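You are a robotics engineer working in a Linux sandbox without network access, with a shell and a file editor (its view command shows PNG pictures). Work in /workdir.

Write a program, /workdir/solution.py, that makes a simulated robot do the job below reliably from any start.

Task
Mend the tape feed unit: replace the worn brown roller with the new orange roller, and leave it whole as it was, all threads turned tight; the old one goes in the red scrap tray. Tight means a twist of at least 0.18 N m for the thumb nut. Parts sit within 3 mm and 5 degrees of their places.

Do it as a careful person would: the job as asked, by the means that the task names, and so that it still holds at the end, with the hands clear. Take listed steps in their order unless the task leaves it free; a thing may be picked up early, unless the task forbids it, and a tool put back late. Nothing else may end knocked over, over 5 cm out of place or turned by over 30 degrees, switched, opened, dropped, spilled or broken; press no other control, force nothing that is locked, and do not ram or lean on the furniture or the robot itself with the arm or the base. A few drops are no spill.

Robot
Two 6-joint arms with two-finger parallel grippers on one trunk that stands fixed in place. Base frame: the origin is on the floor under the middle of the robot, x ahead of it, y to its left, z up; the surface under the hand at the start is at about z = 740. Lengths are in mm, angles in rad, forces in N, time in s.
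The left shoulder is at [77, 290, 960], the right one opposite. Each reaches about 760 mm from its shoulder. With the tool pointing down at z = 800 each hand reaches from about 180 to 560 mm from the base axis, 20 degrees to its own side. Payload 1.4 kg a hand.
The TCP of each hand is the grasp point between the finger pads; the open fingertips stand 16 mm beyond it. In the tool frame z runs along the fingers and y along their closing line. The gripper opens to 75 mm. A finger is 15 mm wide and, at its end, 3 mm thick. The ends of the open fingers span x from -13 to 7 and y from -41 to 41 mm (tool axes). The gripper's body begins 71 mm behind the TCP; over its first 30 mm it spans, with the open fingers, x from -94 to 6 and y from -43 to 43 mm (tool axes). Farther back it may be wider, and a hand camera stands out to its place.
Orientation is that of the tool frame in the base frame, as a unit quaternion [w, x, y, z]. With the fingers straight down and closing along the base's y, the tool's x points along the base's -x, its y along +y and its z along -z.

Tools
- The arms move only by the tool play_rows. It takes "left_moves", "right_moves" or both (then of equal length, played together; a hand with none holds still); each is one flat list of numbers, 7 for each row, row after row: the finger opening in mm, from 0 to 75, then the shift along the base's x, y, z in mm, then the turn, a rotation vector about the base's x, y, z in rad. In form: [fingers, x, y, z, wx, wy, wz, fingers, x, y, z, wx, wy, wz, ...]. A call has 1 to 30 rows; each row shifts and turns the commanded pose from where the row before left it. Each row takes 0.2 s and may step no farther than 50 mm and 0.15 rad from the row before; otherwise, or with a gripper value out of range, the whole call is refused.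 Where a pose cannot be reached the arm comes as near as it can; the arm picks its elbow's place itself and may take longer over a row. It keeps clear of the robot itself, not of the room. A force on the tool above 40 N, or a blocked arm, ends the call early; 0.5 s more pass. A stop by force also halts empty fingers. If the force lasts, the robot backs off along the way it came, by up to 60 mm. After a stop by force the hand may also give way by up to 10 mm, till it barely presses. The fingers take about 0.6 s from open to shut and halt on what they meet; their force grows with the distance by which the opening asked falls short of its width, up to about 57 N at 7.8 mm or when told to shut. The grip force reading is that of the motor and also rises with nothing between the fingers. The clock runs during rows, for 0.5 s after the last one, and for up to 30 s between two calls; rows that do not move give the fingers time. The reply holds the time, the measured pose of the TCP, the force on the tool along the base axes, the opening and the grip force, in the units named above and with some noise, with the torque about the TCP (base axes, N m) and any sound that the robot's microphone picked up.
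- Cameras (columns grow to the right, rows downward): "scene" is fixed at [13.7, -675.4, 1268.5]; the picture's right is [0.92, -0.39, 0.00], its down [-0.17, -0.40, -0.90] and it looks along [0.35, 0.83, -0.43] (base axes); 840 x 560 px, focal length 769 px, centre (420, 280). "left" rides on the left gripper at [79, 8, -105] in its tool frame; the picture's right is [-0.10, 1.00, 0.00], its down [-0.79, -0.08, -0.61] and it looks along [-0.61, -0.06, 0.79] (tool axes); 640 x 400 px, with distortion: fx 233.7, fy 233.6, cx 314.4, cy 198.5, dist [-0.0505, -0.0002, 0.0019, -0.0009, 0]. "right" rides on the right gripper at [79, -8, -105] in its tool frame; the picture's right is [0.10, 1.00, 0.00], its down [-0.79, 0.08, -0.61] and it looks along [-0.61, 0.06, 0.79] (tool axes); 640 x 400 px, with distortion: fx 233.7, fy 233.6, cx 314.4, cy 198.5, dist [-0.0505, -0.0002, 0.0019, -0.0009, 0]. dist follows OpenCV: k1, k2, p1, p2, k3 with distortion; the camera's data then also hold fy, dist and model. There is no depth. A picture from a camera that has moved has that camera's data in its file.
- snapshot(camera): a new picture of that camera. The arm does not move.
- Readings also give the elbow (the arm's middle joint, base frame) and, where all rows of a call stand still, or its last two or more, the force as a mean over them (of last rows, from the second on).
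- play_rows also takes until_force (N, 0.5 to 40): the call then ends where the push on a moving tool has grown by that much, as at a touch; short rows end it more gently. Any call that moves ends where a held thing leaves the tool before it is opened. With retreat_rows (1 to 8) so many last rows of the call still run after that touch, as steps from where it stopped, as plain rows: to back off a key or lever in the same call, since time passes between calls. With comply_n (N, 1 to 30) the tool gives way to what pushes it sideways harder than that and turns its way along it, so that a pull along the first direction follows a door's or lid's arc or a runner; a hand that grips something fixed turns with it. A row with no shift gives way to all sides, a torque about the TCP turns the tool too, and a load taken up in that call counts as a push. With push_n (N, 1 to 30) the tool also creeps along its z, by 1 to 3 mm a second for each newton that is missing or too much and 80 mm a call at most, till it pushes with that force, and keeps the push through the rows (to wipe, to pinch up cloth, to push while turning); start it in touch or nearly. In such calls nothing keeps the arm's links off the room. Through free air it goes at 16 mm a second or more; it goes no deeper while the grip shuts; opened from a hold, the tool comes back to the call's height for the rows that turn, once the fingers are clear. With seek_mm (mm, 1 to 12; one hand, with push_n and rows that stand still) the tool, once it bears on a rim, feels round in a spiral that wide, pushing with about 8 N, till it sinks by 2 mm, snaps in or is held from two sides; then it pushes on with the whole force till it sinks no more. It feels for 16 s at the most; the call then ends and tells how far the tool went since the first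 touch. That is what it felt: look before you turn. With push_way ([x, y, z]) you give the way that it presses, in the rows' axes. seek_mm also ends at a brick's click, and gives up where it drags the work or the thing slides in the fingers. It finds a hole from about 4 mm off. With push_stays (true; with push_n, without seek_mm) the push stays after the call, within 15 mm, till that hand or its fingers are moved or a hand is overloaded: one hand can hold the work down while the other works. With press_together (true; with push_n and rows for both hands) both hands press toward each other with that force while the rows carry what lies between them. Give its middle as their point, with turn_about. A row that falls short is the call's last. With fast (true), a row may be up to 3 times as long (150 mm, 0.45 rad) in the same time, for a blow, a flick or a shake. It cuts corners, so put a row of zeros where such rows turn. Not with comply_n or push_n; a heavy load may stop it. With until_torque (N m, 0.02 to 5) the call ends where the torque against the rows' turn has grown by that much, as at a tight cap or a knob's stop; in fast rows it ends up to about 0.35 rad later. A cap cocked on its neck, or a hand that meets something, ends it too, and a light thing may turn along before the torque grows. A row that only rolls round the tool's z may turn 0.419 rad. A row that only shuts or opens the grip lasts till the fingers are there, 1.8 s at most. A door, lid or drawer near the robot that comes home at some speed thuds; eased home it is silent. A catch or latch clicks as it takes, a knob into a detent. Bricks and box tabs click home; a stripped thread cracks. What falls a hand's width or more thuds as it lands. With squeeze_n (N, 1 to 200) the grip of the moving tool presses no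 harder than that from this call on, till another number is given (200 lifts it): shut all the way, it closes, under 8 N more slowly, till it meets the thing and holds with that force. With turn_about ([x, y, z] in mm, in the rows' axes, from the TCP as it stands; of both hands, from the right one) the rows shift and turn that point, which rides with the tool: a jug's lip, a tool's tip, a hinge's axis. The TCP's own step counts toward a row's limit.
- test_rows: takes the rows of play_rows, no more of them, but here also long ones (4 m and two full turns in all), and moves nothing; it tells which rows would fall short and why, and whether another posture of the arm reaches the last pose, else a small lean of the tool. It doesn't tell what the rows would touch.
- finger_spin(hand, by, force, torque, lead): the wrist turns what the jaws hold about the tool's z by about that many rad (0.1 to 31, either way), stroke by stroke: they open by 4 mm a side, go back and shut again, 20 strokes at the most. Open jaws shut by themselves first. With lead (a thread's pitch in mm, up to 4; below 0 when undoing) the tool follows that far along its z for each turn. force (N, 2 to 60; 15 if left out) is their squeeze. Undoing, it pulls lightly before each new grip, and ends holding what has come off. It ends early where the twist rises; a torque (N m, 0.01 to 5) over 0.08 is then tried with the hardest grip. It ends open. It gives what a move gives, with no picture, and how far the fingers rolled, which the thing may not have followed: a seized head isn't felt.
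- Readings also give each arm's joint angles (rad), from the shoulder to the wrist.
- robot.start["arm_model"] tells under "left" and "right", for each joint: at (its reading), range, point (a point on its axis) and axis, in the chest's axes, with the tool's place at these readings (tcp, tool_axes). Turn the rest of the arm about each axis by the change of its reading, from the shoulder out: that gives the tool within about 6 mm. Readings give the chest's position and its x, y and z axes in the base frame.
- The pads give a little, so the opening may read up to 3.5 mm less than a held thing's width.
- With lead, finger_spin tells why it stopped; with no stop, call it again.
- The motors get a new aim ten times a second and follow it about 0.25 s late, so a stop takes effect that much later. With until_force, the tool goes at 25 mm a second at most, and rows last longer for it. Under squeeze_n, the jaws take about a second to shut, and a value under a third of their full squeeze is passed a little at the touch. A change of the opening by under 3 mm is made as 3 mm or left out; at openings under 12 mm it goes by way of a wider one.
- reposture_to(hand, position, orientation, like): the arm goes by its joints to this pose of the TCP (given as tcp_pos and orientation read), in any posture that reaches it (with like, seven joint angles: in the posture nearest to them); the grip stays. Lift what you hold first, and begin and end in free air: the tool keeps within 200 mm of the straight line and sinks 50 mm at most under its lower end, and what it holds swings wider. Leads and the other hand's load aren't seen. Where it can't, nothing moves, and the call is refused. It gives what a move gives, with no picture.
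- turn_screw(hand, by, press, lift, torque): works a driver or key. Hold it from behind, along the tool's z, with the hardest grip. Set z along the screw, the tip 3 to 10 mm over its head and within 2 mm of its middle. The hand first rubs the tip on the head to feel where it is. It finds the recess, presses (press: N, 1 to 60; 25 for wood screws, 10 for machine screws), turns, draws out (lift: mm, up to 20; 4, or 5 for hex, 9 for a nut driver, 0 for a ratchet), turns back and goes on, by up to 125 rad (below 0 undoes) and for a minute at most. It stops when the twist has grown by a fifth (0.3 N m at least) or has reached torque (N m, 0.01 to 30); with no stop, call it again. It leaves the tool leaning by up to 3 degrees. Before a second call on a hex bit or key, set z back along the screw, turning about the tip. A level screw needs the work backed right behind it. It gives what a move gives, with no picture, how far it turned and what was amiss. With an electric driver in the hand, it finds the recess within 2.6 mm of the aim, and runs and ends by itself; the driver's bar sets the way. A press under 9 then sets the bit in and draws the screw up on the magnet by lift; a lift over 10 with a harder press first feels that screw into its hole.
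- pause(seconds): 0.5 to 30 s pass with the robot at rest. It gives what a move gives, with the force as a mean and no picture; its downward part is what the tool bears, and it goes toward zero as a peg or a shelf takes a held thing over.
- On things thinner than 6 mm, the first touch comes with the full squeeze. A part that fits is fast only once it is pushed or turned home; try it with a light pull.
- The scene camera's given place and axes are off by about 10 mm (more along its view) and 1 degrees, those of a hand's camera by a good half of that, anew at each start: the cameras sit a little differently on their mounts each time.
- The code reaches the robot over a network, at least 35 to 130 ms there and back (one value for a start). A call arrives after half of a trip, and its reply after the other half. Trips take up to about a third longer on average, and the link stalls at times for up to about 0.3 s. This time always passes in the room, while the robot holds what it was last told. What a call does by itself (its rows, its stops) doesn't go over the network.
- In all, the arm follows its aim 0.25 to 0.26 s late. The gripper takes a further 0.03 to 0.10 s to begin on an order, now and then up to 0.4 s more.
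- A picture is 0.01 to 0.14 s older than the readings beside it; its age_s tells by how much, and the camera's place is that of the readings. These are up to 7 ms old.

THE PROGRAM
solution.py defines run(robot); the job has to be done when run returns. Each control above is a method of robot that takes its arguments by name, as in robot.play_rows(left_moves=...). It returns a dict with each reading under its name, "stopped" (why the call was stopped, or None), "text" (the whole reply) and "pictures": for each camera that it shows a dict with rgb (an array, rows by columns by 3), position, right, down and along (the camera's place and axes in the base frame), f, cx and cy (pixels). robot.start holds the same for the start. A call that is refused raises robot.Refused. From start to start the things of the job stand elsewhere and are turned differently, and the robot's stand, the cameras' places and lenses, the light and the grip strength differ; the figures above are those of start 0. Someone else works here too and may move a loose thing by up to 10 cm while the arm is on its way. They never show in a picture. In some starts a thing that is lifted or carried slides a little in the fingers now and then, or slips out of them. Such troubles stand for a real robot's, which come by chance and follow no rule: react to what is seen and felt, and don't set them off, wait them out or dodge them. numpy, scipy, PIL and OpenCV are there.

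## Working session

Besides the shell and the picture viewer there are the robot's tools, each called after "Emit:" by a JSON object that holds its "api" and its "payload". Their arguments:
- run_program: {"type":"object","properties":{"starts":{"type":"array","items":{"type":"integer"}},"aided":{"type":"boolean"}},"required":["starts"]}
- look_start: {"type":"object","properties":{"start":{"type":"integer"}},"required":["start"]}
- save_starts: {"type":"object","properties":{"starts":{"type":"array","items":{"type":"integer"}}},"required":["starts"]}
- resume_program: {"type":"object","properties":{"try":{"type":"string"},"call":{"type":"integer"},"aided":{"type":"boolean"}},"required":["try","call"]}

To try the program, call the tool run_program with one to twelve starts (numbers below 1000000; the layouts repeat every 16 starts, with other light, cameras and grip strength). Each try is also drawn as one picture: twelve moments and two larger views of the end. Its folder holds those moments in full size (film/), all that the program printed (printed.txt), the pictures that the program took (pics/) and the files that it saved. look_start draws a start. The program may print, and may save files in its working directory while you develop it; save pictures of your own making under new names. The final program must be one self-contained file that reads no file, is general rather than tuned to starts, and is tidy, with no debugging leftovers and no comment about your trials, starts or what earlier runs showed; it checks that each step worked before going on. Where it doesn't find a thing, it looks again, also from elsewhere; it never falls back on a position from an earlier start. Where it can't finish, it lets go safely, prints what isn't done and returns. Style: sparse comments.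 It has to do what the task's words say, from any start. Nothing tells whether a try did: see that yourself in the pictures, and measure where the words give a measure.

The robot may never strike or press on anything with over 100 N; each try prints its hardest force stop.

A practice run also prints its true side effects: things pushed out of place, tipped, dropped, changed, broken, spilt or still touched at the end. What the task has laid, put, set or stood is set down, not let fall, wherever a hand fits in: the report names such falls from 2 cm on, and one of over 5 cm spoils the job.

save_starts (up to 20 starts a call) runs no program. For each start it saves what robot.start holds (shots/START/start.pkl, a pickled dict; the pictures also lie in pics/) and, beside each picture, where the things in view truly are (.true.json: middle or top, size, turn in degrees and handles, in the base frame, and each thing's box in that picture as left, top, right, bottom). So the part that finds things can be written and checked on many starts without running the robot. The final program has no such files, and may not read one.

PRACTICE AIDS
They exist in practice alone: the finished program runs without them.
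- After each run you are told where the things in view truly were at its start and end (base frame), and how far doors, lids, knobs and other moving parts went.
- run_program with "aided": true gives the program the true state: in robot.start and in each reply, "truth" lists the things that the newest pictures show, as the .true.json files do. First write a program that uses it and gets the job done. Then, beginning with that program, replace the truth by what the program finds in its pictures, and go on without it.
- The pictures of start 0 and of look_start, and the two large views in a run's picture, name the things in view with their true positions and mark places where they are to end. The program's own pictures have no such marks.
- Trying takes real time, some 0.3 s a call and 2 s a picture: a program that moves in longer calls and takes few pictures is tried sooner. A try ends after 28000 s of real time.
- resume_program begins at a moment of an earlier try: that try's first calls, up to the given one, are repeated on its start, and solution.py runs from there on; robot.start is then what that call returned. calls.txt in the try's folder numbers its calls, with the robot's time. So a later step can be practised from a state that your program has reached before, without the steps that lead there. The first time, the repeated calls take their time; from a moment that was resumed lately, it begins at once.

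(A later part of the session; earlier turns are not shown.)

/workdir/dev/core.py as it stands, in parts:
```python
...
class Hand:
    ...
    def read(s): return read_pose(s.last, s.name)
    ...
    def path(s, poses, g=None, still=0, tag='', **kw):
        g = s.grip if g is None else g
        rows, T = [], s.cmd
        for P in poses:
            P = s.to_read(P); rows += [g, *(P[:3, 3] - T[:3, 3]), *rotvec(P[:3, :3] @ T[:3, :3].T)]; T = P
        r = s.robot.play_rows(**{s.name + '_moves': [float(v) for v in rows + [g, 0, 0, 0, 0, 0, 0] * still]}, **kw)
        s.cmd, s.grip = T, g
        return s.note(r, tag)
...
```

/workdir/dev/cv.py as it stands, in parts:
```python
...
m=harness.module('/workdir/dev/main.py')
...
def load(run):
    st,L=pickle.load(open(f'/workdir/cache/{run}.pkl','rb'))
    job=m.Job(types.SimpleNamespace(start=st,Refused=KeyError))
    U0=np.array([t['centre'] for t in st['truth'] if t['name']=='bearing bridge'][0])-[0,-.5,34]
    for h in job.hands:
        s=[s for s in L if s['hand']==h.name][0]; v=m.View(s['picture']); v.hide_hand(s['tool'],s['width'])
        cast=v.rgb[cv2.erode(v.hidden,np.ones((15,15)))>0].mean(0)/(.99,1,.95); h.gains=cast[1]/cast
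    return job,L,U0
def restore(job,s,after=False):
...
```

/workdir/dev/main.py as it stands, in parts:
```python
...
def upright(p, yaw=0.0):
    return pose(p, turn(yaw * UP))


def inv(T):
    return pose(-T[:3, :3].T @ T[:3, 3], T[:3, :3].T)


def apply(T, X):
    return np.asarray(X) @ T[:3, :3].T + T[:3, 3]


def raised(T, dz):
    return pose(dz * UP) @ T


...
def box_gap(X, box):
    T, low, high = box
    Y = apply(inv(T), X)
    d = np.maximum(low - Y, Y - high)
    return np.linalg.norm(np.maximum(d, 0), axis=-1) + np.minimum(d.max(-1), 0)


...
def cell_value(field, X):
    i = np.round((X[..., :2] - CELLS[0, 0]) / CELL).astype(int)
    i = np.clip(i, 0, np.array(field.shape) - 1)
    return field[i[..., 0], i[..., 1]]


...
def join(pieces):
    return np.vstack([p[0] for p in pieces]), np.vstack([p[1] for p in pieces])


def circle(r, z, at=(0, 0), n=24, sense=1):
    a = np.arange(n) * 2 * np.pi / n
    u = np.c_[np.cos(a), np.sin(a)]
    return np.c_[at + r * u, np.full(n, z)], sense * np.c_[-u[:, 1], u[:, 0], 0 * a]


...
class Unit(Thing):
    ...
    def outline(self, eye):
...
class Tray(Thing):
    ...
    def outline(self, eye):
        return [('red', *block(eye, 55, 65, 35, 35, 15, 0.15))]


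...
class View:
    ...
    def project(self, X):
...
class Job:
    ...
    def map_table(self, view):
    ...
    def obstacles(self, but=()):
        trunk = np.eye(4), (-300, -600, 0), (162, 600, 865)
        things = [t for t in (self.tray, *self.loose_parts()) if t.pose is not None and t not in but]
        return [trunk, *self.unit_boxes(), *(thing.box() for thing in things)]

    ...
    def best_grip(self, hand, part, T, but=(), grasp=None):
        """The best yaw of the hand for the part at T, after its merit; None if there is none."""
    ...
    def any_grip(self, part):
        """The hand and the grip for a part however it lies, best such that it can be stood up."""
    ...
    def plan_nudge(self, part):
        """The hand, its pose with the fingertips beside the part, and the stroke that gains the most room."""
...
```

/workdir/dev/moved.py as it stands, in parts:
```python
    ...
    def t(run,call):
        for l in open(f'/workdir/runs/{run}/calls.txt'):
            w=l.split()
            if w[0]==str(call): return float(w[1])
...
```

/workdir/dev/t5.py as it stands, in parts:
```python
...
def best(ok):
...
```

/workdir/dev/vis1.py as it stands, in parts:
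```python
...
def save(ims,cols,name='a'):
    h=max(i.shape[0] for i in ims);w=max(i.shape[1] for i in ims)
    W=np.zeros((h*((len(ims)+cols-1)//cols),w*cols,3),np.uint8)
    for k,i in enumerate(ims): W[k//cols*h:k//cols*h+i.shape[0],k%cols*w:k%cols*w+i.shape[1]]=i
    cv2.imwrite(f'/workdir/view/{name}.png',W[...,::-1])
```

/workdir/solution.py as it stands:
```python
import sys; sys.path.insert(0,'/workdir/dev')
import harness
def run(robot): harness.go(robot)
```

```bash
cd /workdir; sed -n 80,140p dev/harness.py; sed -n 336,362p runs/043_start151/details.txt | cut -c1-280; ls runs/043_start155/pics | tail -30 | head -10; cat dev/cv.py | head -40; cat dev/cache2.py | head -50
```

```text
    def s2(s,v,th,*a,**k):
        r=spot(s,v,th,*a,**k); print('     spot',th.name,r,flush(),(m.inv(s.unit.pose)@th.pose)[:3,3] if r else '',vs(s,th,th.pose) if r else ''); return r
    m.Job.spot=s2
    lp=m.Job.lift_on_pin
    def p2(s,v,part):
        r=lp(s,v,part); print('     lift',r and round(r,2),flush(),vs(s,part,m.raised(part.seat,r)) if r is not None else ''); return r
    m.Job.lift_on_pin=p2
HOOK=[]
def module(path):
    import types
    m=types.ModuleType('main'); m.SRC=open(path).read(); exec(compile(m.SRC,'main.py','exec'),m.__dict__); return m
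def go(robot,replay=None,upto=None,patch=None,current=False):
    if robot is not None:
        out=sys.stdout; f=open('details.txt','w')
        class Tee:
            def write(s,t):
                f.write(t); f.flush()
                if t.startswith(('Trying','Stopped','While','Traceback','  File','REPLAY')) or 'Error' in t: out.write(t[:150]+'\n')
            def flush(s): out.flush()
        sys.stdout=Tee()
        try: return go2(robot,replay,upto,patch,current)
        finally: sys.stdout=out
    return go2(robot,replay,upto,patch,current)
def go2(robot,replay=None,upto=None,patch=None,current=False):
    used=f'/workdir/runs/{replay}/used.txt'
    m=module(used if robot is None and not current and os.path.exists(used) else '/workdir/dev/main.py')
    if robot is not None: open('used.txt','w').write(m.SRC)
    rec=Rec(robot,replay,upto); instrument(m,rec); rec.m=m
    if patch: patch(m,rec)
    t=time.time()
    try: m.run(rec)
    except End: print('END')
    except Exception: traceback.print_exc(file=sys.stdout)
    print('wall',time.time()-t)
    return rec
if __name__=='__main__': go(None,sys.argv[1],current=len(sys.argv)>2)
#302 455.6 r release<tighten pad [416.3 -44.6 830.1] yaw 51 F [-1.4 -0.6 -0.4] tq 0.06 g 39.8  
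#303 456.4 r move<screw_on pad [416.4 -43.3 863.1] yaw 51 F [ 0.  -0.6 -3.3] tq -0.01 g 39.8  
Done: screw the first thumb nut tight.
#304 459.5 r move<travel pad [ 298.  -382.   970.2] yaw 0 F [-4.6  1.4 -1.5] tq -0.05 g 39.8  
#305 463.1 l move<travel pad [312.9  61.  865.9] yaw -90 F [-3.3  2.7  0.1] tq 0.07 g 40.7  
#306 look find<close_in<pick unit 0.93(0.88)/0.98 sighted True shift [-2.9 -2.8 -0.8] [ 4.5 -3.2 -1.9]
     spot thumb nut True [26] nut 0.99(0.91)/1.00 nut 0.76(0.75)/1.00 nut 0.74(0.73)/1.00 [-107.7   42.3  -41.1] err [-0.7 -1.2 -1.1] tilt 0/0
#307 464.8 l move<travel pad [309.2  59.5 780.2] yaw -90 F [0.9 0.5 1.7] tq 0.02 g 40.7  
#308 look close_in<pick<fetch unit 0.81(0.76)/0.77 sighted True shift [ 0.3 -2.1 -1.5] [ 5.  -3.2 -1.7]
     spot thumb nut True [29] nut 0.98(0.95)/0.82 nut 1.00(0.95)/0.29 nut 0.60(0.58)/0.92 [-56.6   4.  -40.4] err [-0.6  1.5 -0.4] tilt 0/0
Trying again: no hand gets at the thumb nut.
#309 469.2 l move<recover pad [311.   61.1 864. ] yaw -90 F [-0.7  0.9 -2.9] tq 0.03 g 40.7  
Trying again: no hand gets at the thumb nut.
#310 471.9 l move<recover pad [311.3  60.9 864.4] yaw -90 F [ 0.3 -0.5 -1.3] tq -0.01 g 40.7  
Trying again: no hand gets at the thumb nut.
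#311 474.8 l move<recover pad [311.4  60.8 864.5] yaw -90 F [ 1.2 -0.1 -0.7] tq -0.02 g 40.7  
Trying again: no hand gets at the thumb nut.
#312 477.6 l move<recover pad [311.7  61.1 864.7] yaw -90 F [ 1.   0.9 -1.2] tq 0.0 g 40.7  
Trying again: no hand gets at the thumb nut.
#313 480.5 l move<recover pad [312.3  61.3 864.7] yaw -90 F [-1.2  0.7 -1.2] tq 0.03 g 40.7  
Trying again: no hand gets at the thumb nut.
#314 483.5 l move<recover pad [312.6  60.9 865.4] yaw -90 F [-1.9  0.7 -1.5] tq 0.01 g 40.7  
Trying again: no hand gets at the thumb nut.
#315 486.5 l move<recover pad [312.7  60.8 865.5] yaw -90 F [-0.7  0.9 -0.9] tq 0.04 g 40.7  
Trying again: no hand gets at the thumb nut.
Stopped, because too many setbacks. Not done: screw the second thumb nut tight.
#316 492.2 l move<travel pad [300.6 382.  971.5] yaw -0 F [ 1.6 -1.1  0.6] tq 0.0 g 40.7  
334_right.json
334_right.png
336_right.json
336_right.png
338_right.json
338_right.png
342_right.json
342_right.png
344_right.json
344_right.png
"""Rebuilds job/hand/view from the cache."""
import sys,pickle,glob,copy,types
sys.path.insert(0,'/workdir/dev')
import numpy as np, cv2, harness
m=harness.module('/workdir/dev/main.py')
def runs(pat='019_*'): return sorted(p.split('/')[-1][:-4] for p in glob.glob(f'/workdir/cache/{pat}.pkl'))
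def load(run):
    st,L=pickle.load(open(f'/workdir/cache/{run}.pkl','rb'))
    job=m.Job(types.SimpleNamespace(start=st,Refused=KeyError))
    U0=np.array([t['centre'] for t in st['truth'] if t['name']=='bearing bridge'][0])-[0,-.5,34]
    for h in job.hands:
        s=[s for s in L if s['hand']==h.name][0]; v=m.View(s['picture']); v.hide_hand(s['tool'],s['width'])
        cast=v.rgb[cv2.erode(v.hidden,np.ones((15,15)))>0].mean(0)/(.99,1,.95); h.gains=cast[1]/cast
    return job,L,U0
def restore(job,s,after=False):
    h=job.hands[s['hand']=='right']; h.tool,h.width,h.reading=s['tool'],s['width'],s['reading']
    h.shift,h.tilt,h.grasp=(s['shift2'],s['tilt2'],s['grasp2']) if after else (s['shift'],s['tilt'],s['grasp'])
    h.holding=s['held']; h.part=job.parts[s['holding']] if s['held'] else None
    for t,d in zip((*job.parts,job.unit,job.tray),s['things']): t.__dict__.update(copy.deepcopy(d))
    v=m.View(s['picture'],*[h.gains]*hasattr(m,'FINGER_GREY')); v.hide_hand(h.tool,h.width)
    if after:
        if h.holding: v.cover(v.hidden,m.apply(h.tool@h.grasp,h.part.corners()))
        v.place,v.sighted=s['place'],s['sighted']
    return h,v
"""cache2.py RUN: stores, for each look, the picture and the state before it"""
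import sys,io,contextlib,pickle,copy
sys.path.insert(0,'/workdir/dev')
import numpy as np, harness
run=sys.argv[1]; out=[]
import os,re
def patch(m,rec):
    src=open(f"/workdir/runs/{run}/solution.py").read(); k=re.search(r"patch=(drops.*)\)\s*$",src)
    if k:
        import drops; eval(k.group(1))(m,rec)
    look=m.Job.look
    def l(job,h):
        st=dict(hand=h.name,shift=h.shift.copy(),tilt=h.tilt.copy(),holding=h.holding and job.parts.index(h.part),held=h.holding,grasp=None if h.grasp is None else h.grasp.copy())
        st['things']=[{k:copy.deepcopy(getattr(t,k)) for k in('pose','seat','entry','mounted','lost')} for t in (*job.parts,job.unit,job.tray)]
        v=look(job,h)
        if v is not None:
            f=sys._getframe(1); n=[]
            while f and len(n)<3:
                if f.f_code.co_filename.endswith('main.py'): n.append(f.f_code.co_name)
                f=f.f_back
            st.update(n=rec.n,by='<'.join(n),picture=v.picture,tool=h.tool,width=h.width,reading=h.reading.copy(),place=v.place,sighted=v.sighted,truth=rec.last.get('truth'),grasp2=None if h.grasp is None else h.grasp.copy(),shift2=h.shift.copy(),tilt2=h.tilt.copy())
            out.append(st)
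        return v
    m.Job.look=l
with contextlib.redirect_stdout(io.StringIO()):
    rec=harness.go(None,run,patch=patch)
st=dict(rec.start)
pickle.dump((st,out),open(f'/workdir/cache/{run}.pkl','wb')); print(run,len(out),rec.n)
```

```bash
cd /workdir; python dev/cache2.py 043_start155 & python dev/cache2.py 043_start151; wait; cat > dev/t58.py <<'E'
import sys; sys.path.insert(0,'/workdir/dev')
from cv import *
from PIL import Image
job,L,U0=load('043_start155')
ims=[]
for n in (260,262,267):
    s=[s for s in L if s['n']==n][0]; h,v=restore(job,s,True); nut=job.nuts[0]
    T=m.inv(v.place)@m.raised(nut.seat,5)
    c=v.project(m.apply(T,[0,0,8])).astype(int); K=5
    x0,y0=c[0]-45,c[1]-45
    im=cv2.resize(s['picture']['rgb'][y0:y0+90,x0:x0+90],None,fx=K,fy=K,interpolation=cv2.INTER_CUBIC); im2=im.copy()
    for layer,X,D in nut.outline(m.inv(T)[:3,3]):
        for u in v.project(m.apply(T,X)): cv2.circle(im2,tuple(((u-[x0,y0]+.5)*K).astype(int)),2,(255,0,0),-1)
    y=cv2.resize(np.clip(v.layers['yellow'][y0:y0+90,x0:x0+90]*1.5+60,0,255).astype(np.uint8),None,fx=K,fy=K)
    ims.append(np.vstack([im,im2,np.dstack([y]*3)]))
Image.fromarray(np.hstack(ims)).save('/tmp/a.png')
job,L,U0=load('043_start151')
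s=[s for s in L if s['n']==308][0]; s2=[s for s in L if s['n']==306][0]
Image.fromarray(np.hstack([s2['picture']['rgb'],s['picture']['rgb']])).save('/tmp/b.png')
E
python dev/t58.py
```

```text
043_start155 81 328
043_start151 58 316
```

View /tmp/a.png

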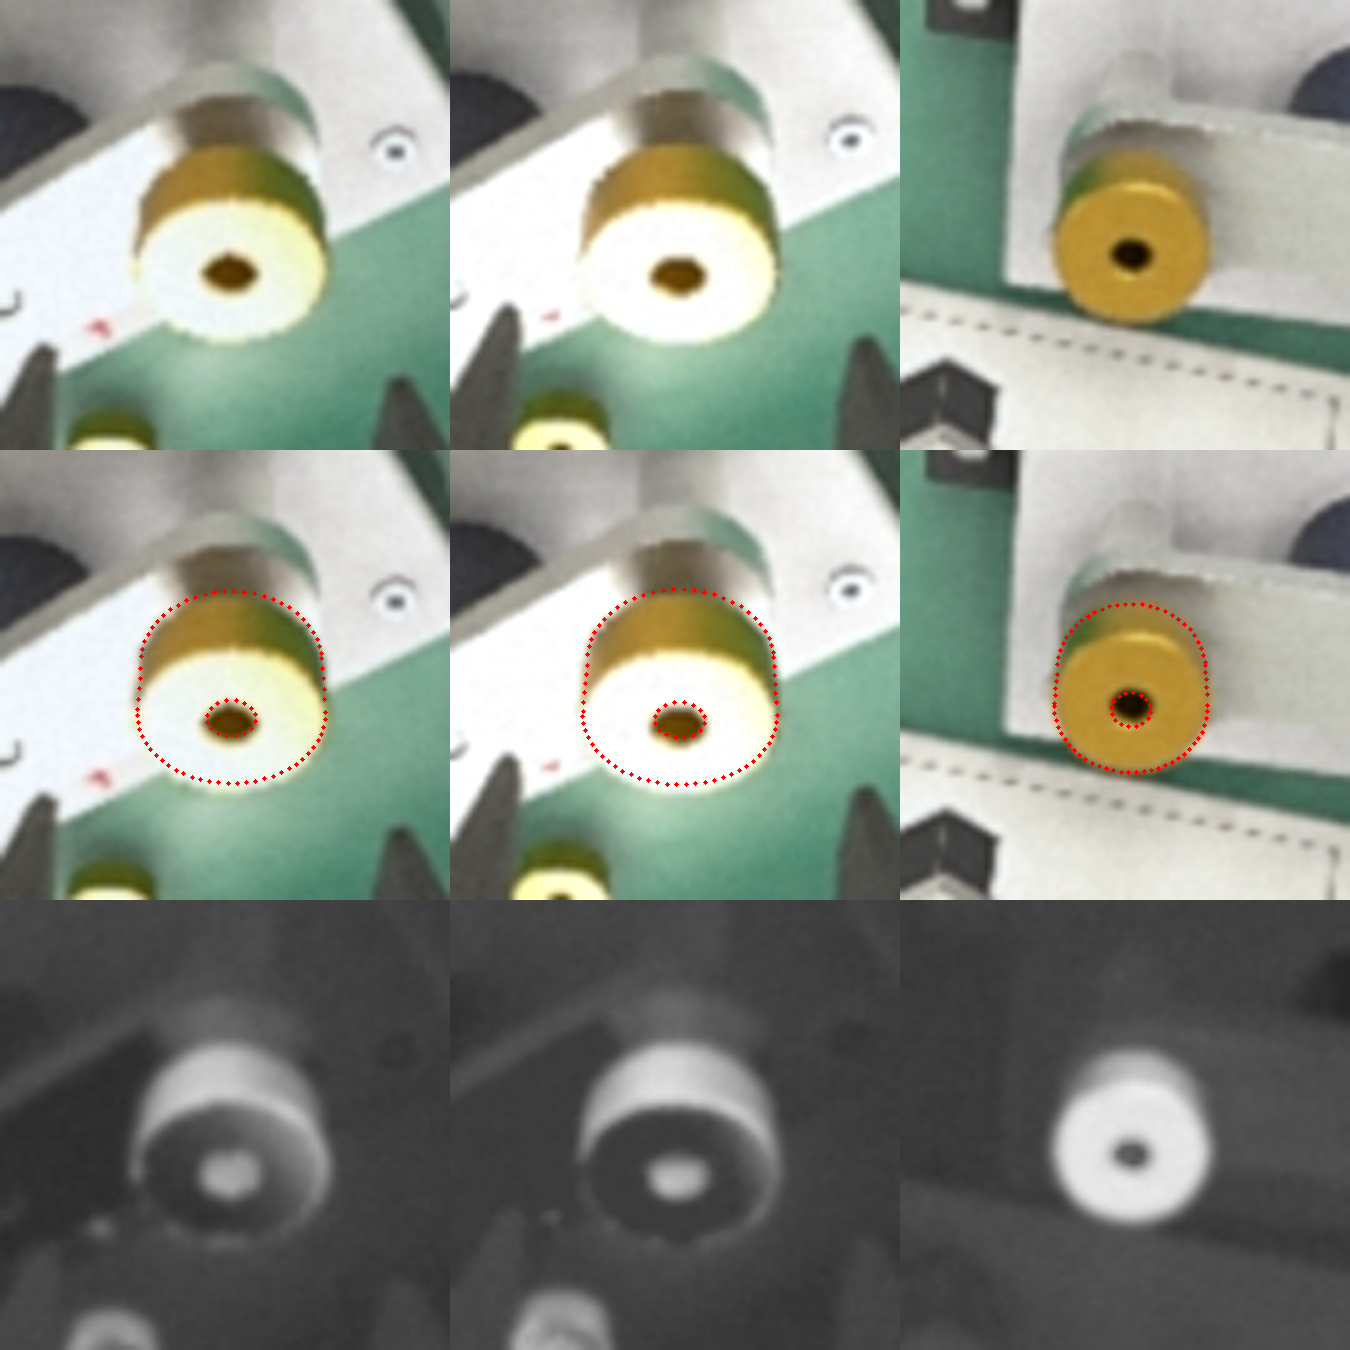

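View /tmp/b.png

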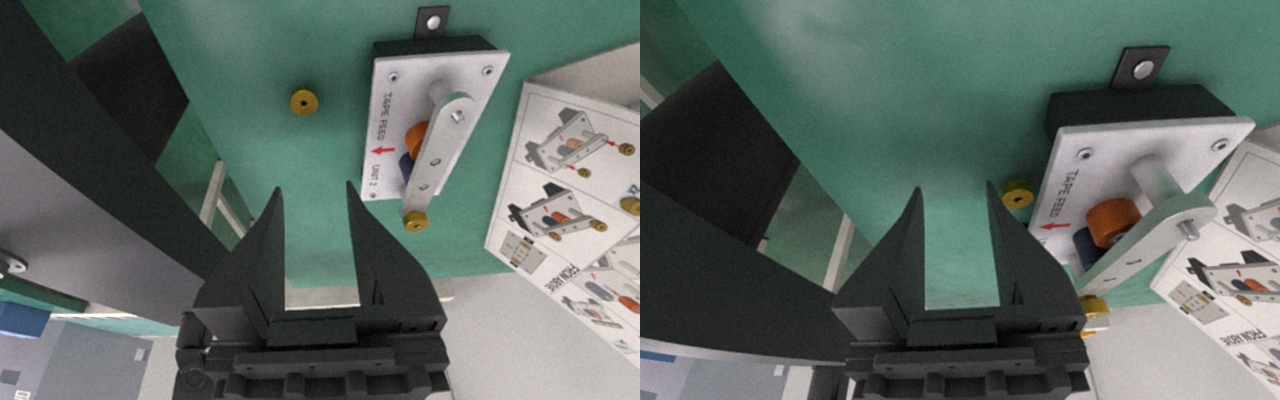

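```bash
cd /workdir; cat dev/trk.py; cat > dev/t59.py <<'E'
import re,glob,numpy as np
for f in sorted(glob.glob('/workdir/runs/0[1-4]*/details.txt')):
    last={}; 
    src=open(f.replace('details.txt','solution.py')).read()
    if 'drops' in src or 'moved' in src: continue
    lines=open(f).read().split('\n'); prev=''
    for i,l in enumerate(lines):
        if 'shut<pick' in l or 'Trying' in l: last={k:v for k,v in last.items() if 'tray' in k}
        if 'Done' in l: last={k:v for k,v in last.items() if 'nut' not in k}
        k=re.match(r'\s+spot (.*?) True .*\[([^\]]*)\] err',l)
        if k:
            p=np.array([float(x) for x in k.group(2).split()]); n=k.group(1)
            if n in last and np.linalg.norm((p-last[n])[:2])>22: print(f.split('/')[-2],n,last[n][:2],p[:2],round(np.linalg.norm((p-last[n])[:2])),lines[i-1].split()[2] if len(lines[i-1].split())>2 else '')
            last[n]=p
E
python dev/t59.py; python - <<'E'
from PIL import Image
im=Image.open('/workdir/runs/043_start151/film.png'); print(im.size)
E
ls runs/043_start151/film
```

```text
"""trk.py RUN name: when the thing truly moved"""
import sys,harness,numpy as np
L=harness.load(sys.argv[1]); last=None
for i,(n,k,r) in enumerate(L):
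    for t in r.get('truth') or []:
        if t['name']==sys.argv[2]:
            c=np.array(t['centre'])
            if last is None or np.linalg.norm(c-last)>float(sys.argv[3]): print(i,r.get('time'),c,t.get('turn_deg',t.get('turn')),t.get('tilt')); last=c
020_start33 thumb nut [-107.3   44. ] [-91.   95.3] 54 close_in<pick<fetch
020_start47 scrap tray [ 50.7 303.7] [ 44.7 330.4] 27 find<scrap
022_start56 bridge [-168.3   15.5] [-146.9   55.7] 46 find<close_in<pick
022_start60 worn roller [-40.2 147. ] [ 16.2 179.9] 65 tray
022_start63 scrap tray [ 49.8 300.6] [ 44.5 329.1] 29 find<scrap
034_start112 bridge [-134.1  209.9] [-152.4  160.4] 53 close_in<pick<fetch
034_start112 bridge [-152.4  160.4] [-163.8  128.9] 33 drag_clear<shift<fetch
034_start114 thumb nut [ -64.7 -132.3] [-71.2 -66.3] 66 close_in<pick<fetch
034_start117 bridge [-54.9 194.6] [-104.6  221.7] 57 close_in<pick<fetch
034_start120 thumb nut [-104.2   46.7] [-93.1 -19.5] 67 close_in<pick<fetch
034_start120 thumb nut [-93.1 -19.5] [-88.9 -45.4] 26 find<close_in<pick
041_start127 scrap tray [ 49.5 301.1] [ 44.3 329.4] 29 find<scrap
041_start128 thumb nut [-104.9  -46.8] [-120.4   19.5] 68 close_in<pick<fetch
041_start131 thumb nut [ -57.3 -137.2] [-74.1 -84.3] 56 close_in<pick<fetch
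041_start132 orange roller [-84.5 -83.5] [-118.5  -31.1] 62 close_in<pick<fetch
041_start132 orange roller [-118.5  -31.1] [-135.1   -5.5] 31 find<close_in<pick
042_start143 scrap tray [ 49.8 302.6] [ 45.2 329.8] 28 find<scrap
042_start145 bridge [-63.3 115.8] [-21.  134.5] 46 close_in<pick<fetch
043_start136 thumb nut [-103.2  -48.1] [-160.3  -16.5] 65 close_in<pick<fetch
043_start151 thumb nut [-107.7   42.3] [-56.6   4. ] 64 close_in<pick<fetch
043_start155 bridge [-63.  195.9] [-67.1 248.5] 53 close_in<pick<fetch
043_start159 scrap tray [ 50.5 302.1] [ 44.3 329.3] 28 find<scrap
043_start159 bridge [-53.9 212.2] [-36.4 256.8] 48 close_in<pick<fetch
043_start159 bridge [-36.4 256.8] [-27.7 301.2] 45 find<close_in<pick
(1280, 1000)
00_0s.png
01_26s.png
02_51s.png
03_79s.png
04_104s.png
05_137s.png
06_163s.png
07_205s.png
08_255s.png
09_319s.png
10_400s.png
11_492s.png
```

```bash
cd /workdir; python - <<'E'
from PIL import Image
a=Image.open('runs/043_start151/film/11_492s.png'); print(a.size)
f=Image.open('runs/043_start151/film.png'); f.save('/tmp/a.png')
E
python dev/trk.py 043_start151 "thumb nut" 1000 | head -2; python - <<'E'
import sys; sys.path.insert(0,'/workdir/dev')
import harness
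L=harness.load('043_start151')
for i in range(304,317):
    n,k,r=L[i]; print(i,n,r.get('time'),[t['centre'] for t in r.get('truth') or [] if t['name']=='thumb nut'])
E
```

```text
(640, 400)
0 0.0 [417.  75. 826.] None 0
304 play_rows 459.5 [[310.0, 57.0, 748.0], [417.0, -49.0, 826.0]]
305 play_rows 463.1 [[310.0, 57.0, 748.0], [417.0, -49.0, 826.0]]
306 snapshot None [[310.0, 57.0, 748.0], [417.0, -49.0, 826.0]]
307 play_rows 464.8 [[361.0, 16.0, 748.0], [417.0, -49.0, 826.0]]
308 snapshot None [[361.0, 16.0, 748.0], [417.0, -49.0, 826.0]]
309 play_rows 469.2 [[368.0, 11.0, 748.0], [417.0, -49.0, 826.0]]
310 play_rows 471.9 [[368.0, 11.0, 748.0], [417.0, -49.0, 826.0]]
311 play_rows 474.8 [[368.0, 11.0, 748.0], [417.0, -49.0, 826.0]]
312 play_rows 477.6 [[368.0, 11.0, 748.0], [417.0, -49.0, 826.0]]
313 play_rows 480.5 [[368.0, 11.0, 748.0], [417.0, -49.0, 826.0]]
314 play_rows 483.5 [[368.0, 11.0, 748.0], [417.0, -49.0, 826.0]]
315 play_rows 486.5 [[368.0, 11.0, 748.0], [417.0, -49.0, 826.0]]
316 play_rows 492.2 [[368.0, 11.0, 748.0], [417.0, -49.0, 826.0]]
```

View /workdir/runs/043_start151/film.png

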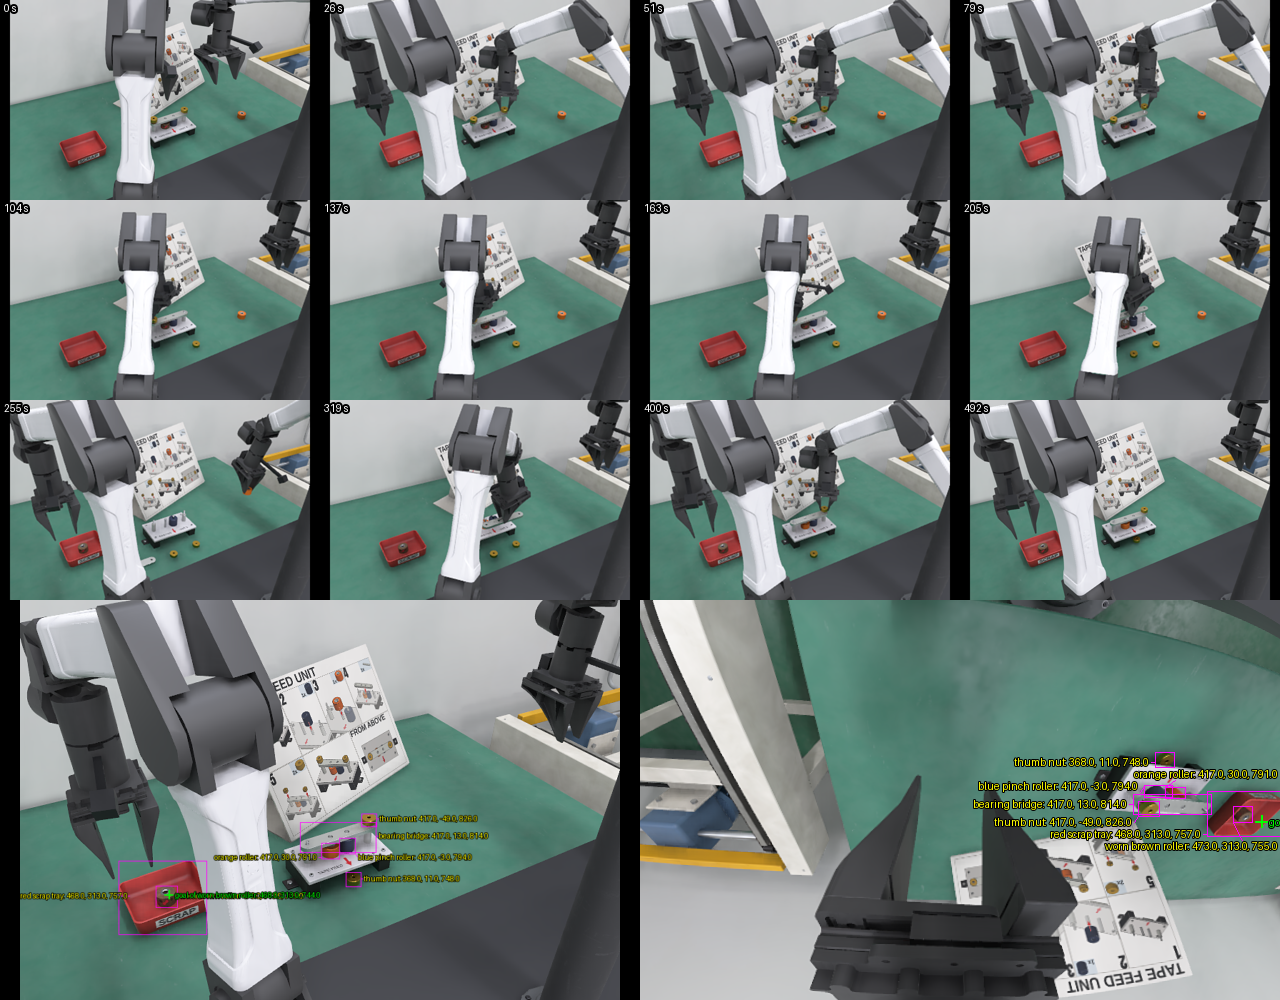

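```bash
cd /workdir; cat dev/t55.py; cat dev/t56.py; cat dev/moved.py; cat > dev/t60.py <<'E'
import sys; sys.path.insert(0,'/workdir/dev')
from cv import *
from PIL import Image
out=[]
for run in ('043_start151','043_start155'):
    job,L,U0=load(run); best=[]
    for s in L:
        if not s['sighted']: continue
        h,v=restore(job,s,True); e=(m.inv(job.unit.pose)@v.place)[:3,3]
        best.append(((-50-e[0])/(e[2]+40),s['n'],e.round()))
    best.sort(key=lambda t:-t[0]); print(best[:4])
    for _,n,_ in best[:2]:
        s=[s for s in L if s['n']==n][0]; h,v=restore(job,s,True); T=m.inv(v.place)@job.unit.pose
        c=v.project(m.apply(T,[-44,0,-20])).astype(int); K=3; x0,y0=max(c[0]-110,0),max(c[1]-110,0)
        im=(255*(s['picture']['rgb']/255.)**.5).astype(np.uint8); im=np.pad(im,((0,220),(0,220),(0,0)))
        im=cv2.resize(im[y0:y0+220,x0:x0+220],None,fx=K,fy=K,interpolation=cv2.INTER_CUBIC)
        for y in (-85,-70,-60,-50,0,50,60,70,85):
            u=v.project(m.apply(T,[-44,y,-40])); cv2.circle(im,tuple(((u-[x0,y0]+.5)*K).astype(int)),2,(255,0,0),-1)
        out.append(im)
Image.fromarray(np.vstack([np.hstack(out[:2]),np.hstack(out[2:])])).save('/tmp/a.png')
E
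python dev/t60.py
```

```text
"""coverage round the unit"""
import sys,time; sys.path.insert(0,'/workdir/dev')
from cv import *
job,L,U0=load(sys.argv[1])
for s in L[:6]:
    h,v=restore(job,s,True)
    if job.unit.pose is not None: job.map_table(v)
for p in job.parts: p.missed=False; p.lost=True; p.mounted=False
for h in job.hands: h.holding=False; h.shift*=0; h.tilt=np.eye(3)
U=job.unit.pose; b=job.bridge
def show(part,T,name):
    part.pose,part.lost=T,False; t=time.time()
    if not part.on_edge() and job.any_grip(part): r='grip'
    else:
        try: h,P,st=job.plan_nudge(part); r=f'nudge {h.name} {st.round()} yaw {np.degrees(m.yaw_of(P)):.0f} lean {np.degrees(np.arccos(-P[2,2])):.0f}'
        except m.Setback: r='NONE'
    print(name,r,f'{time.time()-t:.1f}s',flush=True); part.lost=True
for x,y,yaw in [(-58,0,0),(-58,20,0),(-58,-40,0),(-62,0,.08),(58,0,0),(0,122,1.57),(0,-122,1.57),(-175,120,0),(-165,120,0),(-185,0,0),(-160,-50,.5)]:
    show(b,U@m.upright((x,y,-40),yaw),f'bridge {x} {y} {yaw}')
for x,y,yaw in [(-75,120,-.7),(-50,0,0),(-160,0,0)]: show(b,U@m.upright((x,y,-40),yaw)@b.resting(m.turn([0,np.pi/2,0])),f'edge {x} {y}')
for p,r in((job.nuts[0],12.6),(job.new,15.8)):
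    for x,y in[(-44-r,0),(44+r,0),(12+r,85+r),(-12-r,-85-r),(-195,0)]: show(p,U@m.upright((x,y,-40)),f'{p.name} {x} {y}')
    for x,y in[(0,38),(25,20),(-20,62)]: show(p,U@m.upright((x,y,0)),f'{p.name} on plate {x} {y}')
"""where parts were parked, and outside moves"""
import sys,glob,pickle; sys.path.insert(0,'/workdir/dev')
import numpy as np, harness
np.set_printoptions(precision=0,suppress=True)
for d in sorted(sum([glob.glob(f'/workdir/runs/{p}_*') for p in sys.argv[1:]],[])):
    run=d.split('/')[-1]
    try: L=harness.load(run)
    except Exception: continue
    seen={}
    for n,k,r in L:
        for t in r.get('truth') or []:
            c=np.array(t.get('centre',[0,0,999]))
            if t['name'] in('thumb nut','bearing bridge','orange roller','red scrap tray') and c[2]<762:
                s=seen.setdefault(t['name'],[])
                if all(np.linalg.norm(c[:2]-o[:2])>25 for o in s): s.append(c)
    print(run,' | '.join(f"{n[:7]} "+' '.join(f'({c[0]:.0f},{c[1]:.0f})' for c in s) for n,s in sorted(seen.items())),flush=True)
"""Dev only: rebuilds the state of an earlier try with its own code, then goes on with the present code."""
import sys,io,glob,contextlib,traceback,pickle
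import numpy as np, harness
def go(robot,run,oldpatch=None,patch=None,stop_after=99):
    L=harness.load(run); upto=min(range(1,len(L)),key=lambda i:abs(L[i][2].get('time',-9)-robot.start['time']))
    old=harness.module(f'/workdir/runs/{run}/used.txt'); r0=harness.Rec(None,run,upto); harness.instrument(old,r0)
    if oldpatch: oldpatch(old,r0)
    buf=io.StringIO()
    with contextlib.redirect_stdout(buf):
        try: old.run(r0)
        except harness.End: pass
    done=buf.getvalue().count('Done: '); job=r0.job
    out=sys.stdout; f=open('details.txt','w')
    class Tee:
        def write(s,t):
            f.write(t); f.flush()
            if t.startswith(('Trying','Stopped','While','Traceback','  File','REPLAY','Done')) or 'Error' in t: out.write(t[:150]+'\n')
        def flush(s): out.flush()
    sys.stdout=Tee()
    try:
        m=harness.module('/workdir/dev/main.py'); rec=harness.Rec(robot); rec.start=r0.start; rec.n=upto; rec.job=job; harness.instrument(m,rec)
        open('used.txt','w').write(m.SRC)
        if patch: patch(m,rec)
        for o in (job,*job.hands,*[h.arm for h in job.hands],*job.parts,job.unit,job.tray): o.__class__=getattr(m,type(o).__name__)
        for h in job.hands: h.robot=rec; h.__dict__.setdefault('gains',np.ones(3))
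        for t in job.parts: t.__dict__.setdefault('missed',False)
        att=m.Job.attempt; st=[0]
        def attempt(s,step):
            st[0]+=1
            if st[0]<=done: return
            if st[0]>done+stop_after: raise m.Impasse('probe over')
            if st[0]==done+1:
                first=[1]
                def again():
                    if first: first.pop(); raise m.Setback('resumed')
                    return step()
                return att(s,again)
            return att(s,step)
        m.Job.attempt=attempt
        job.run()
    except Exception: traceback.print_exc(file=sys.stdout)
    finally: sys.stdout=out

def pick(robot,cases,**k):
    """cases: (run, call); takes the one whose time fits"""
    import re,drops
    def t(run,call):
        for l in open(f'/workdir/runs/{run}/calls.txt'):
            w=l.split()
            if w[0]==str(call): return float(w[1])
    run,call=min(cases,key=lambda c:abs(t(*c)-robot.start['time']))
    src=open(f"/workdir/runs/{run}/solution.py").read(); g=re.search(r"patch=(drops.*)\)\s*$",src)
    print('case',run,call)
    go(robot,run,eval(g.group(1)) if g else None,**k)
[(0.7614991928547326, 94, array([-209.,   -3.,  169.])), (0.734852603795551, 84, array([-207.,   -5.,  174.])), (0.4343530749680614, 6, array([-198.,  128.,  300.])), (0.3687621625594454, 308, array([-97., 156.,  88.]))]
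[(0.443231587805069, 140, array([-145., -217.,  175.])), (0.33662779927651343, 239, array([ -94., -157.,   91.])), (0.24578336671036416, 84, array([-103.,  160.,  175.])), (0.23370034327577666, 237, array([-100., -152.,  175.]))]
```

View /tmp/a.png

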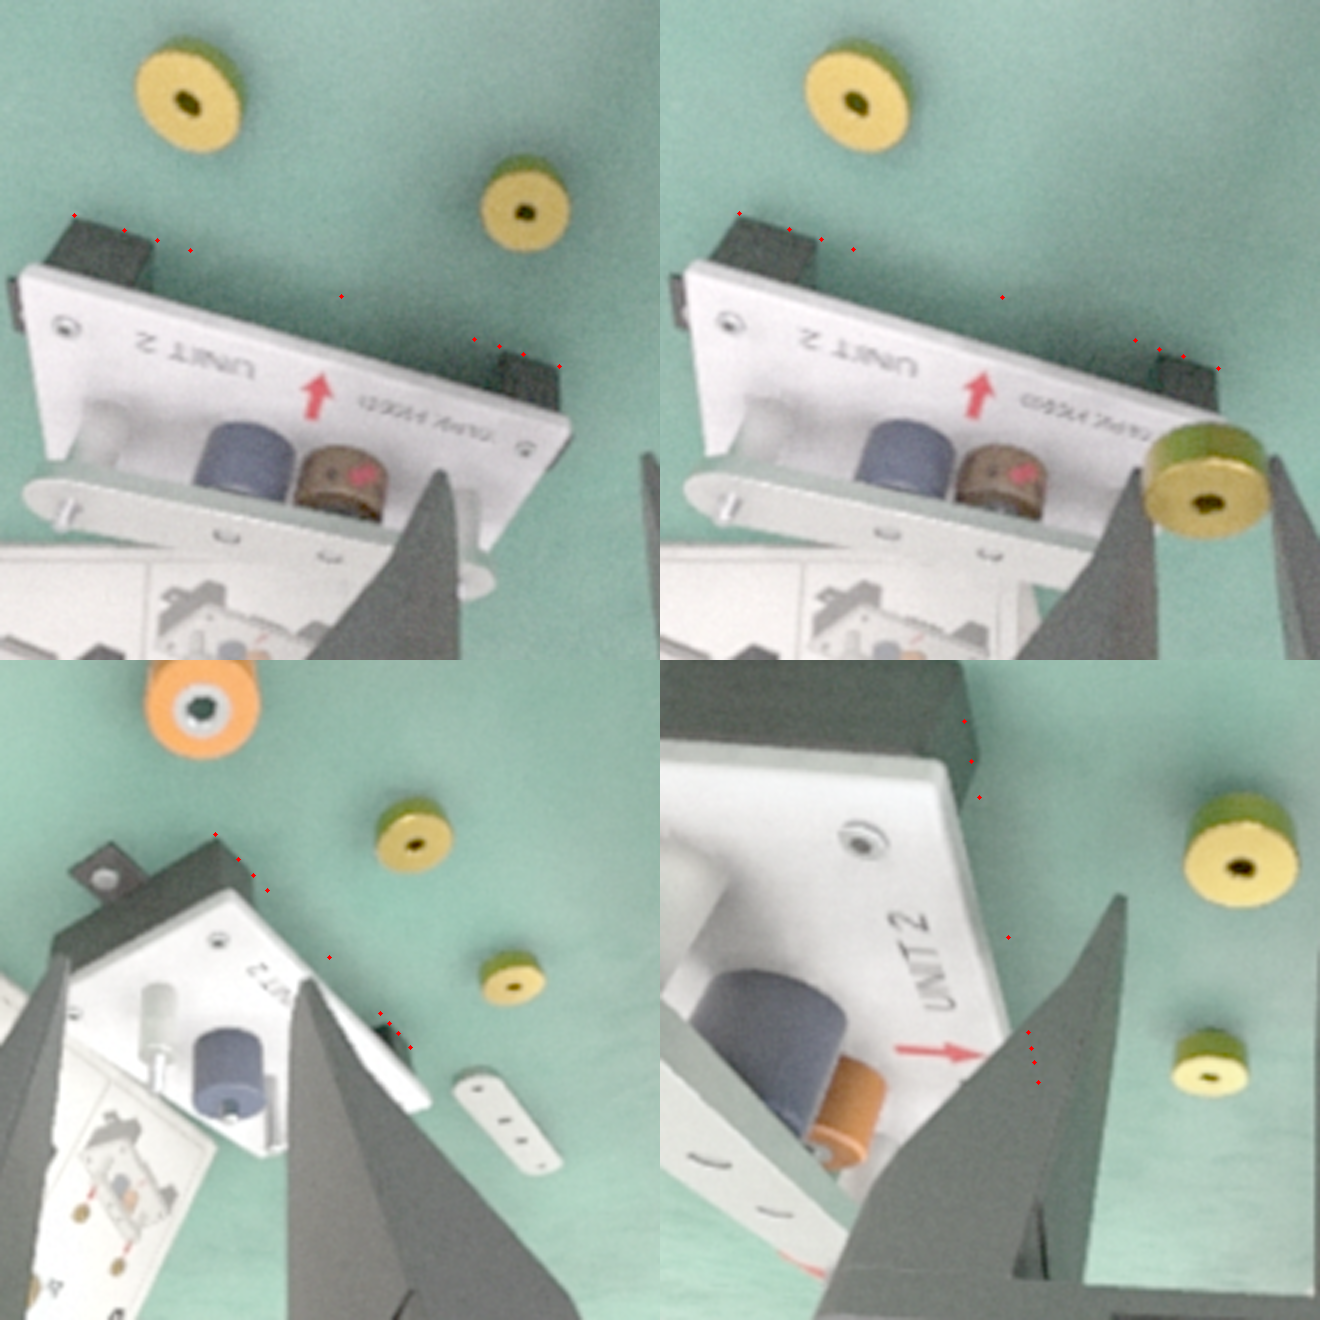

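```bash
cd /workdir; cat > dev/t61.py <<'E'
"""trap map for a nut: g grip, n nudge, # none"""
import sys,time; sys.path.insert(0,'/workdir/dev')
from cv import *
job,L,U0=load(sys.argv[1])
for s in L[:6]:
    h,v=restore(job,s,True)
    if job.unit.pose is not None: job.map_table(v)
for p in job.parts: p.missed=False; p.lost=True
job.nuts[1].mounted=False
for h in job.hands: h.holding=False; h.shift*=0; h.tilt=np.eye(3)
U=job.unit.pose; part=job.nuts[1]; print(U[:3,3])
def show(T):
    part.pose,part.lost=T,False
    if any(m.box_gap(m.apply(T,[0,0,3]),b)<12 for b in job.obstacles([part])): return ' '
    if m.cell_value(job.room,T[:3,3])<0: return '.'
    if any(job.best_grip(h,part,T) for h in job.hands): return 'g'
    if job.any_grip(part): return 'a'
    try: job.plan_nudge(part); return 'n'
    except m.Setback: return '#'
ys=np.arange(240,-241,-20)
for x in list(range(30,-50,-15))+[-58,-63,-68,-75,-85,-100,-130,-150,-160,-170,-180,-190]:
    print(f'{x:5d} {U[0,3]+x:4.0f}',' '.join(show(U@m.upright((x,y,-40))) for y in ys),flush=True)
E
timeout 560 python dev/t61.py 043_start155 > /tmp/m1.txt & timeout 560 python dev/t61.py 043_start151 > /tmp/m2.txt; wait; cat /tmp/m1.txt /tmp/m2.txt
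```

```text
[376.9 -31.5 780. ]
   30  407   a g g g g g a                   a g g g g g g g
   15  392   g g g g g g                       g g g g g g g
    0  377   g g g g g g                       g g g g g g g
  -15  362 g g g g g g g                       g g g g g g g
  -30  347 g g g g g g g a                   a g g g g g g g
  -45  332 g g g g g g g g                   g g g g g g g g
  -58  319 g g g g g g g g                   g g g g g g g g
  -63  314 g g g g g g g g g n n n n n n a g g g g g g g g g
  -68  309 g g g g g g g g g a a a a a a a g g g g g g g g g
  -75  302 g g g g g g g g g g g g g g g g g g g g g g g g g
  -85  292 g g g g g g g g g g g g g g g g g g g g g g g g g
 -100  277 g g g g g g g g g g g g g g g g g g g g g g g g g
 -130  247 g g g g g g g g g g g g g g g g g g g g g g g g g
 -150  227 g g g g g g g g g g g g g g g g g g g g g g g g g
 -160  217 g g g g g g g g g g g g g g g g g g g g g g g g g
 -170  207 a a a a a a a a a a a a a a a a a a a a a a a a a
 -180  197 a a a a a a a a a a a a a a a a a a a a a a a a a
 -190  187 a a a a a a a a a a a a a a a a a a a a a a a a a
[416.5  16.7 780. ]
   30  446   a g g g g g a                   a g g g g g g g
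   15  431   g g g g g g                       g g g g g g g
    0  416   g g g g g g                       g g g g g g g
  -15  401 g g g g g g g                       g g g g g g g
  -30  386 g g g g g g g a                   a g g g g g g g
  -45  371 g g g g g g g g                   g g g g g g g g
  -58  358 g g g g g g g g                   g g g g g g g g
  -63  353 g g g g g g g g g a a a a a a a g g g g g g g g g
  -68  348 g g g g g g g g g a a a a a a a g g g g g g g g g
  -75  341 g g g g g g g g g g g g g g g g g g g g g g g g g
  -85  331 g g g g g g g g g g g g g g g g g g g g g g g g g
 -100  316 g g g g g g g g g g g g g g g g g g g g g g g g g
 -130  286 g g g g g g g g g g g g g g g g g g g g g g g g g
 -150  266 g g g g g g g g g g g g g g g g g g g g g g g g g
 -160  256 g g g g g g g g g g g g g g g g g g g g g g g g g
 -170  246 g g g g g g g g g g g g g g g g g g g g g g g g g
 -180  236 g g g g g g g g g g g g g g g g g g g g g g g g g
 -190  226 g g g g g g g g g g g g g g g g g g g g g g g g g
```

```bash
cd /workdir; sed -e 's/part=job.nuts\[1\]; print/part=job.bridge; job.bridge.mounted=job.nuts[0].mounted=False; print/' -e 's/if any(m.box_gap(m.apply(T,\[0,0,3\]),b)<12 for b in job.obstacles(\[part\]))/if any(m.box_gap(m.apply(T,m.grid([0],np.arange(-62,63,4),[3])),b).min()<7 for b in job.obstacles([part]))/' -e 's/ys=np.arange(240,-241,-20)/ys=np.arange(300,-301,-40)/' -e 's/list(range(30,-50,-15))+\[.*\]:/[30,0,-30,-58,-65,-72,-80,-100,-130,-150,-165,-180,-195]:/' dev/t61.py > dev/t62.py; timeout 560 python dev/t62.py 043_start155 > /tmp/m1.txt & timeout 560 python dev/t62.py 043_start151 > /tmp/m2.txt; wait; cat /tmp/m1.txt /tmp/m2.txt
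```

```text
[376.9 -31.5 780. ]
   30  407                         g g g g
    0  377                         g g g g
  -30  347 a a a g                 g g g g
  -58  319 g g g g g a a n n a a g g g g g
  -65  312 g g g g g a a n n a a g g g g g
  -72  305 g g g g g a a n n a a g g g g g
  -80  297 g g g g g g a a a a g g g g g g
 -100  277 g g g g g g g g g g g g g g g g
 -130  247 g g g g g g g g g g g g g g g g
 -150  227 g g g g g g g g g g g g g g g g
 -165  212 a a a a a a a a a a a a a a a a
 -180  197 n n n n n n n n n n n n n n n n
 -195  182 n n n n n n n n n n n n n n n n
[416.5  16.7 780. ]
   30  446                         g g g g
    0  416                         g g g g
  -30  386 a a a g                 g g g g
  -58  358 g g g g g a a n n a a g g g g g
  -65  351 g g g g g a a n n a a g g g g g
  -72  344 g g g g g a a n n a a g g g g g
  -80  336 g g g g g g a a a a g g g g g g
 -100  316 g g g g g g g g g g g g g g g g
 -130  286 g g g g g g g g g g g g g g g g
 -150  266 g g g g g g g g g g g g g g g g
 -165  251 g g g g g g g g g g g g g g g g
 -180  236 g g g g g g g g g g g g g g g g
 -195  221 g g g g g g g g g g g g g g g g
```

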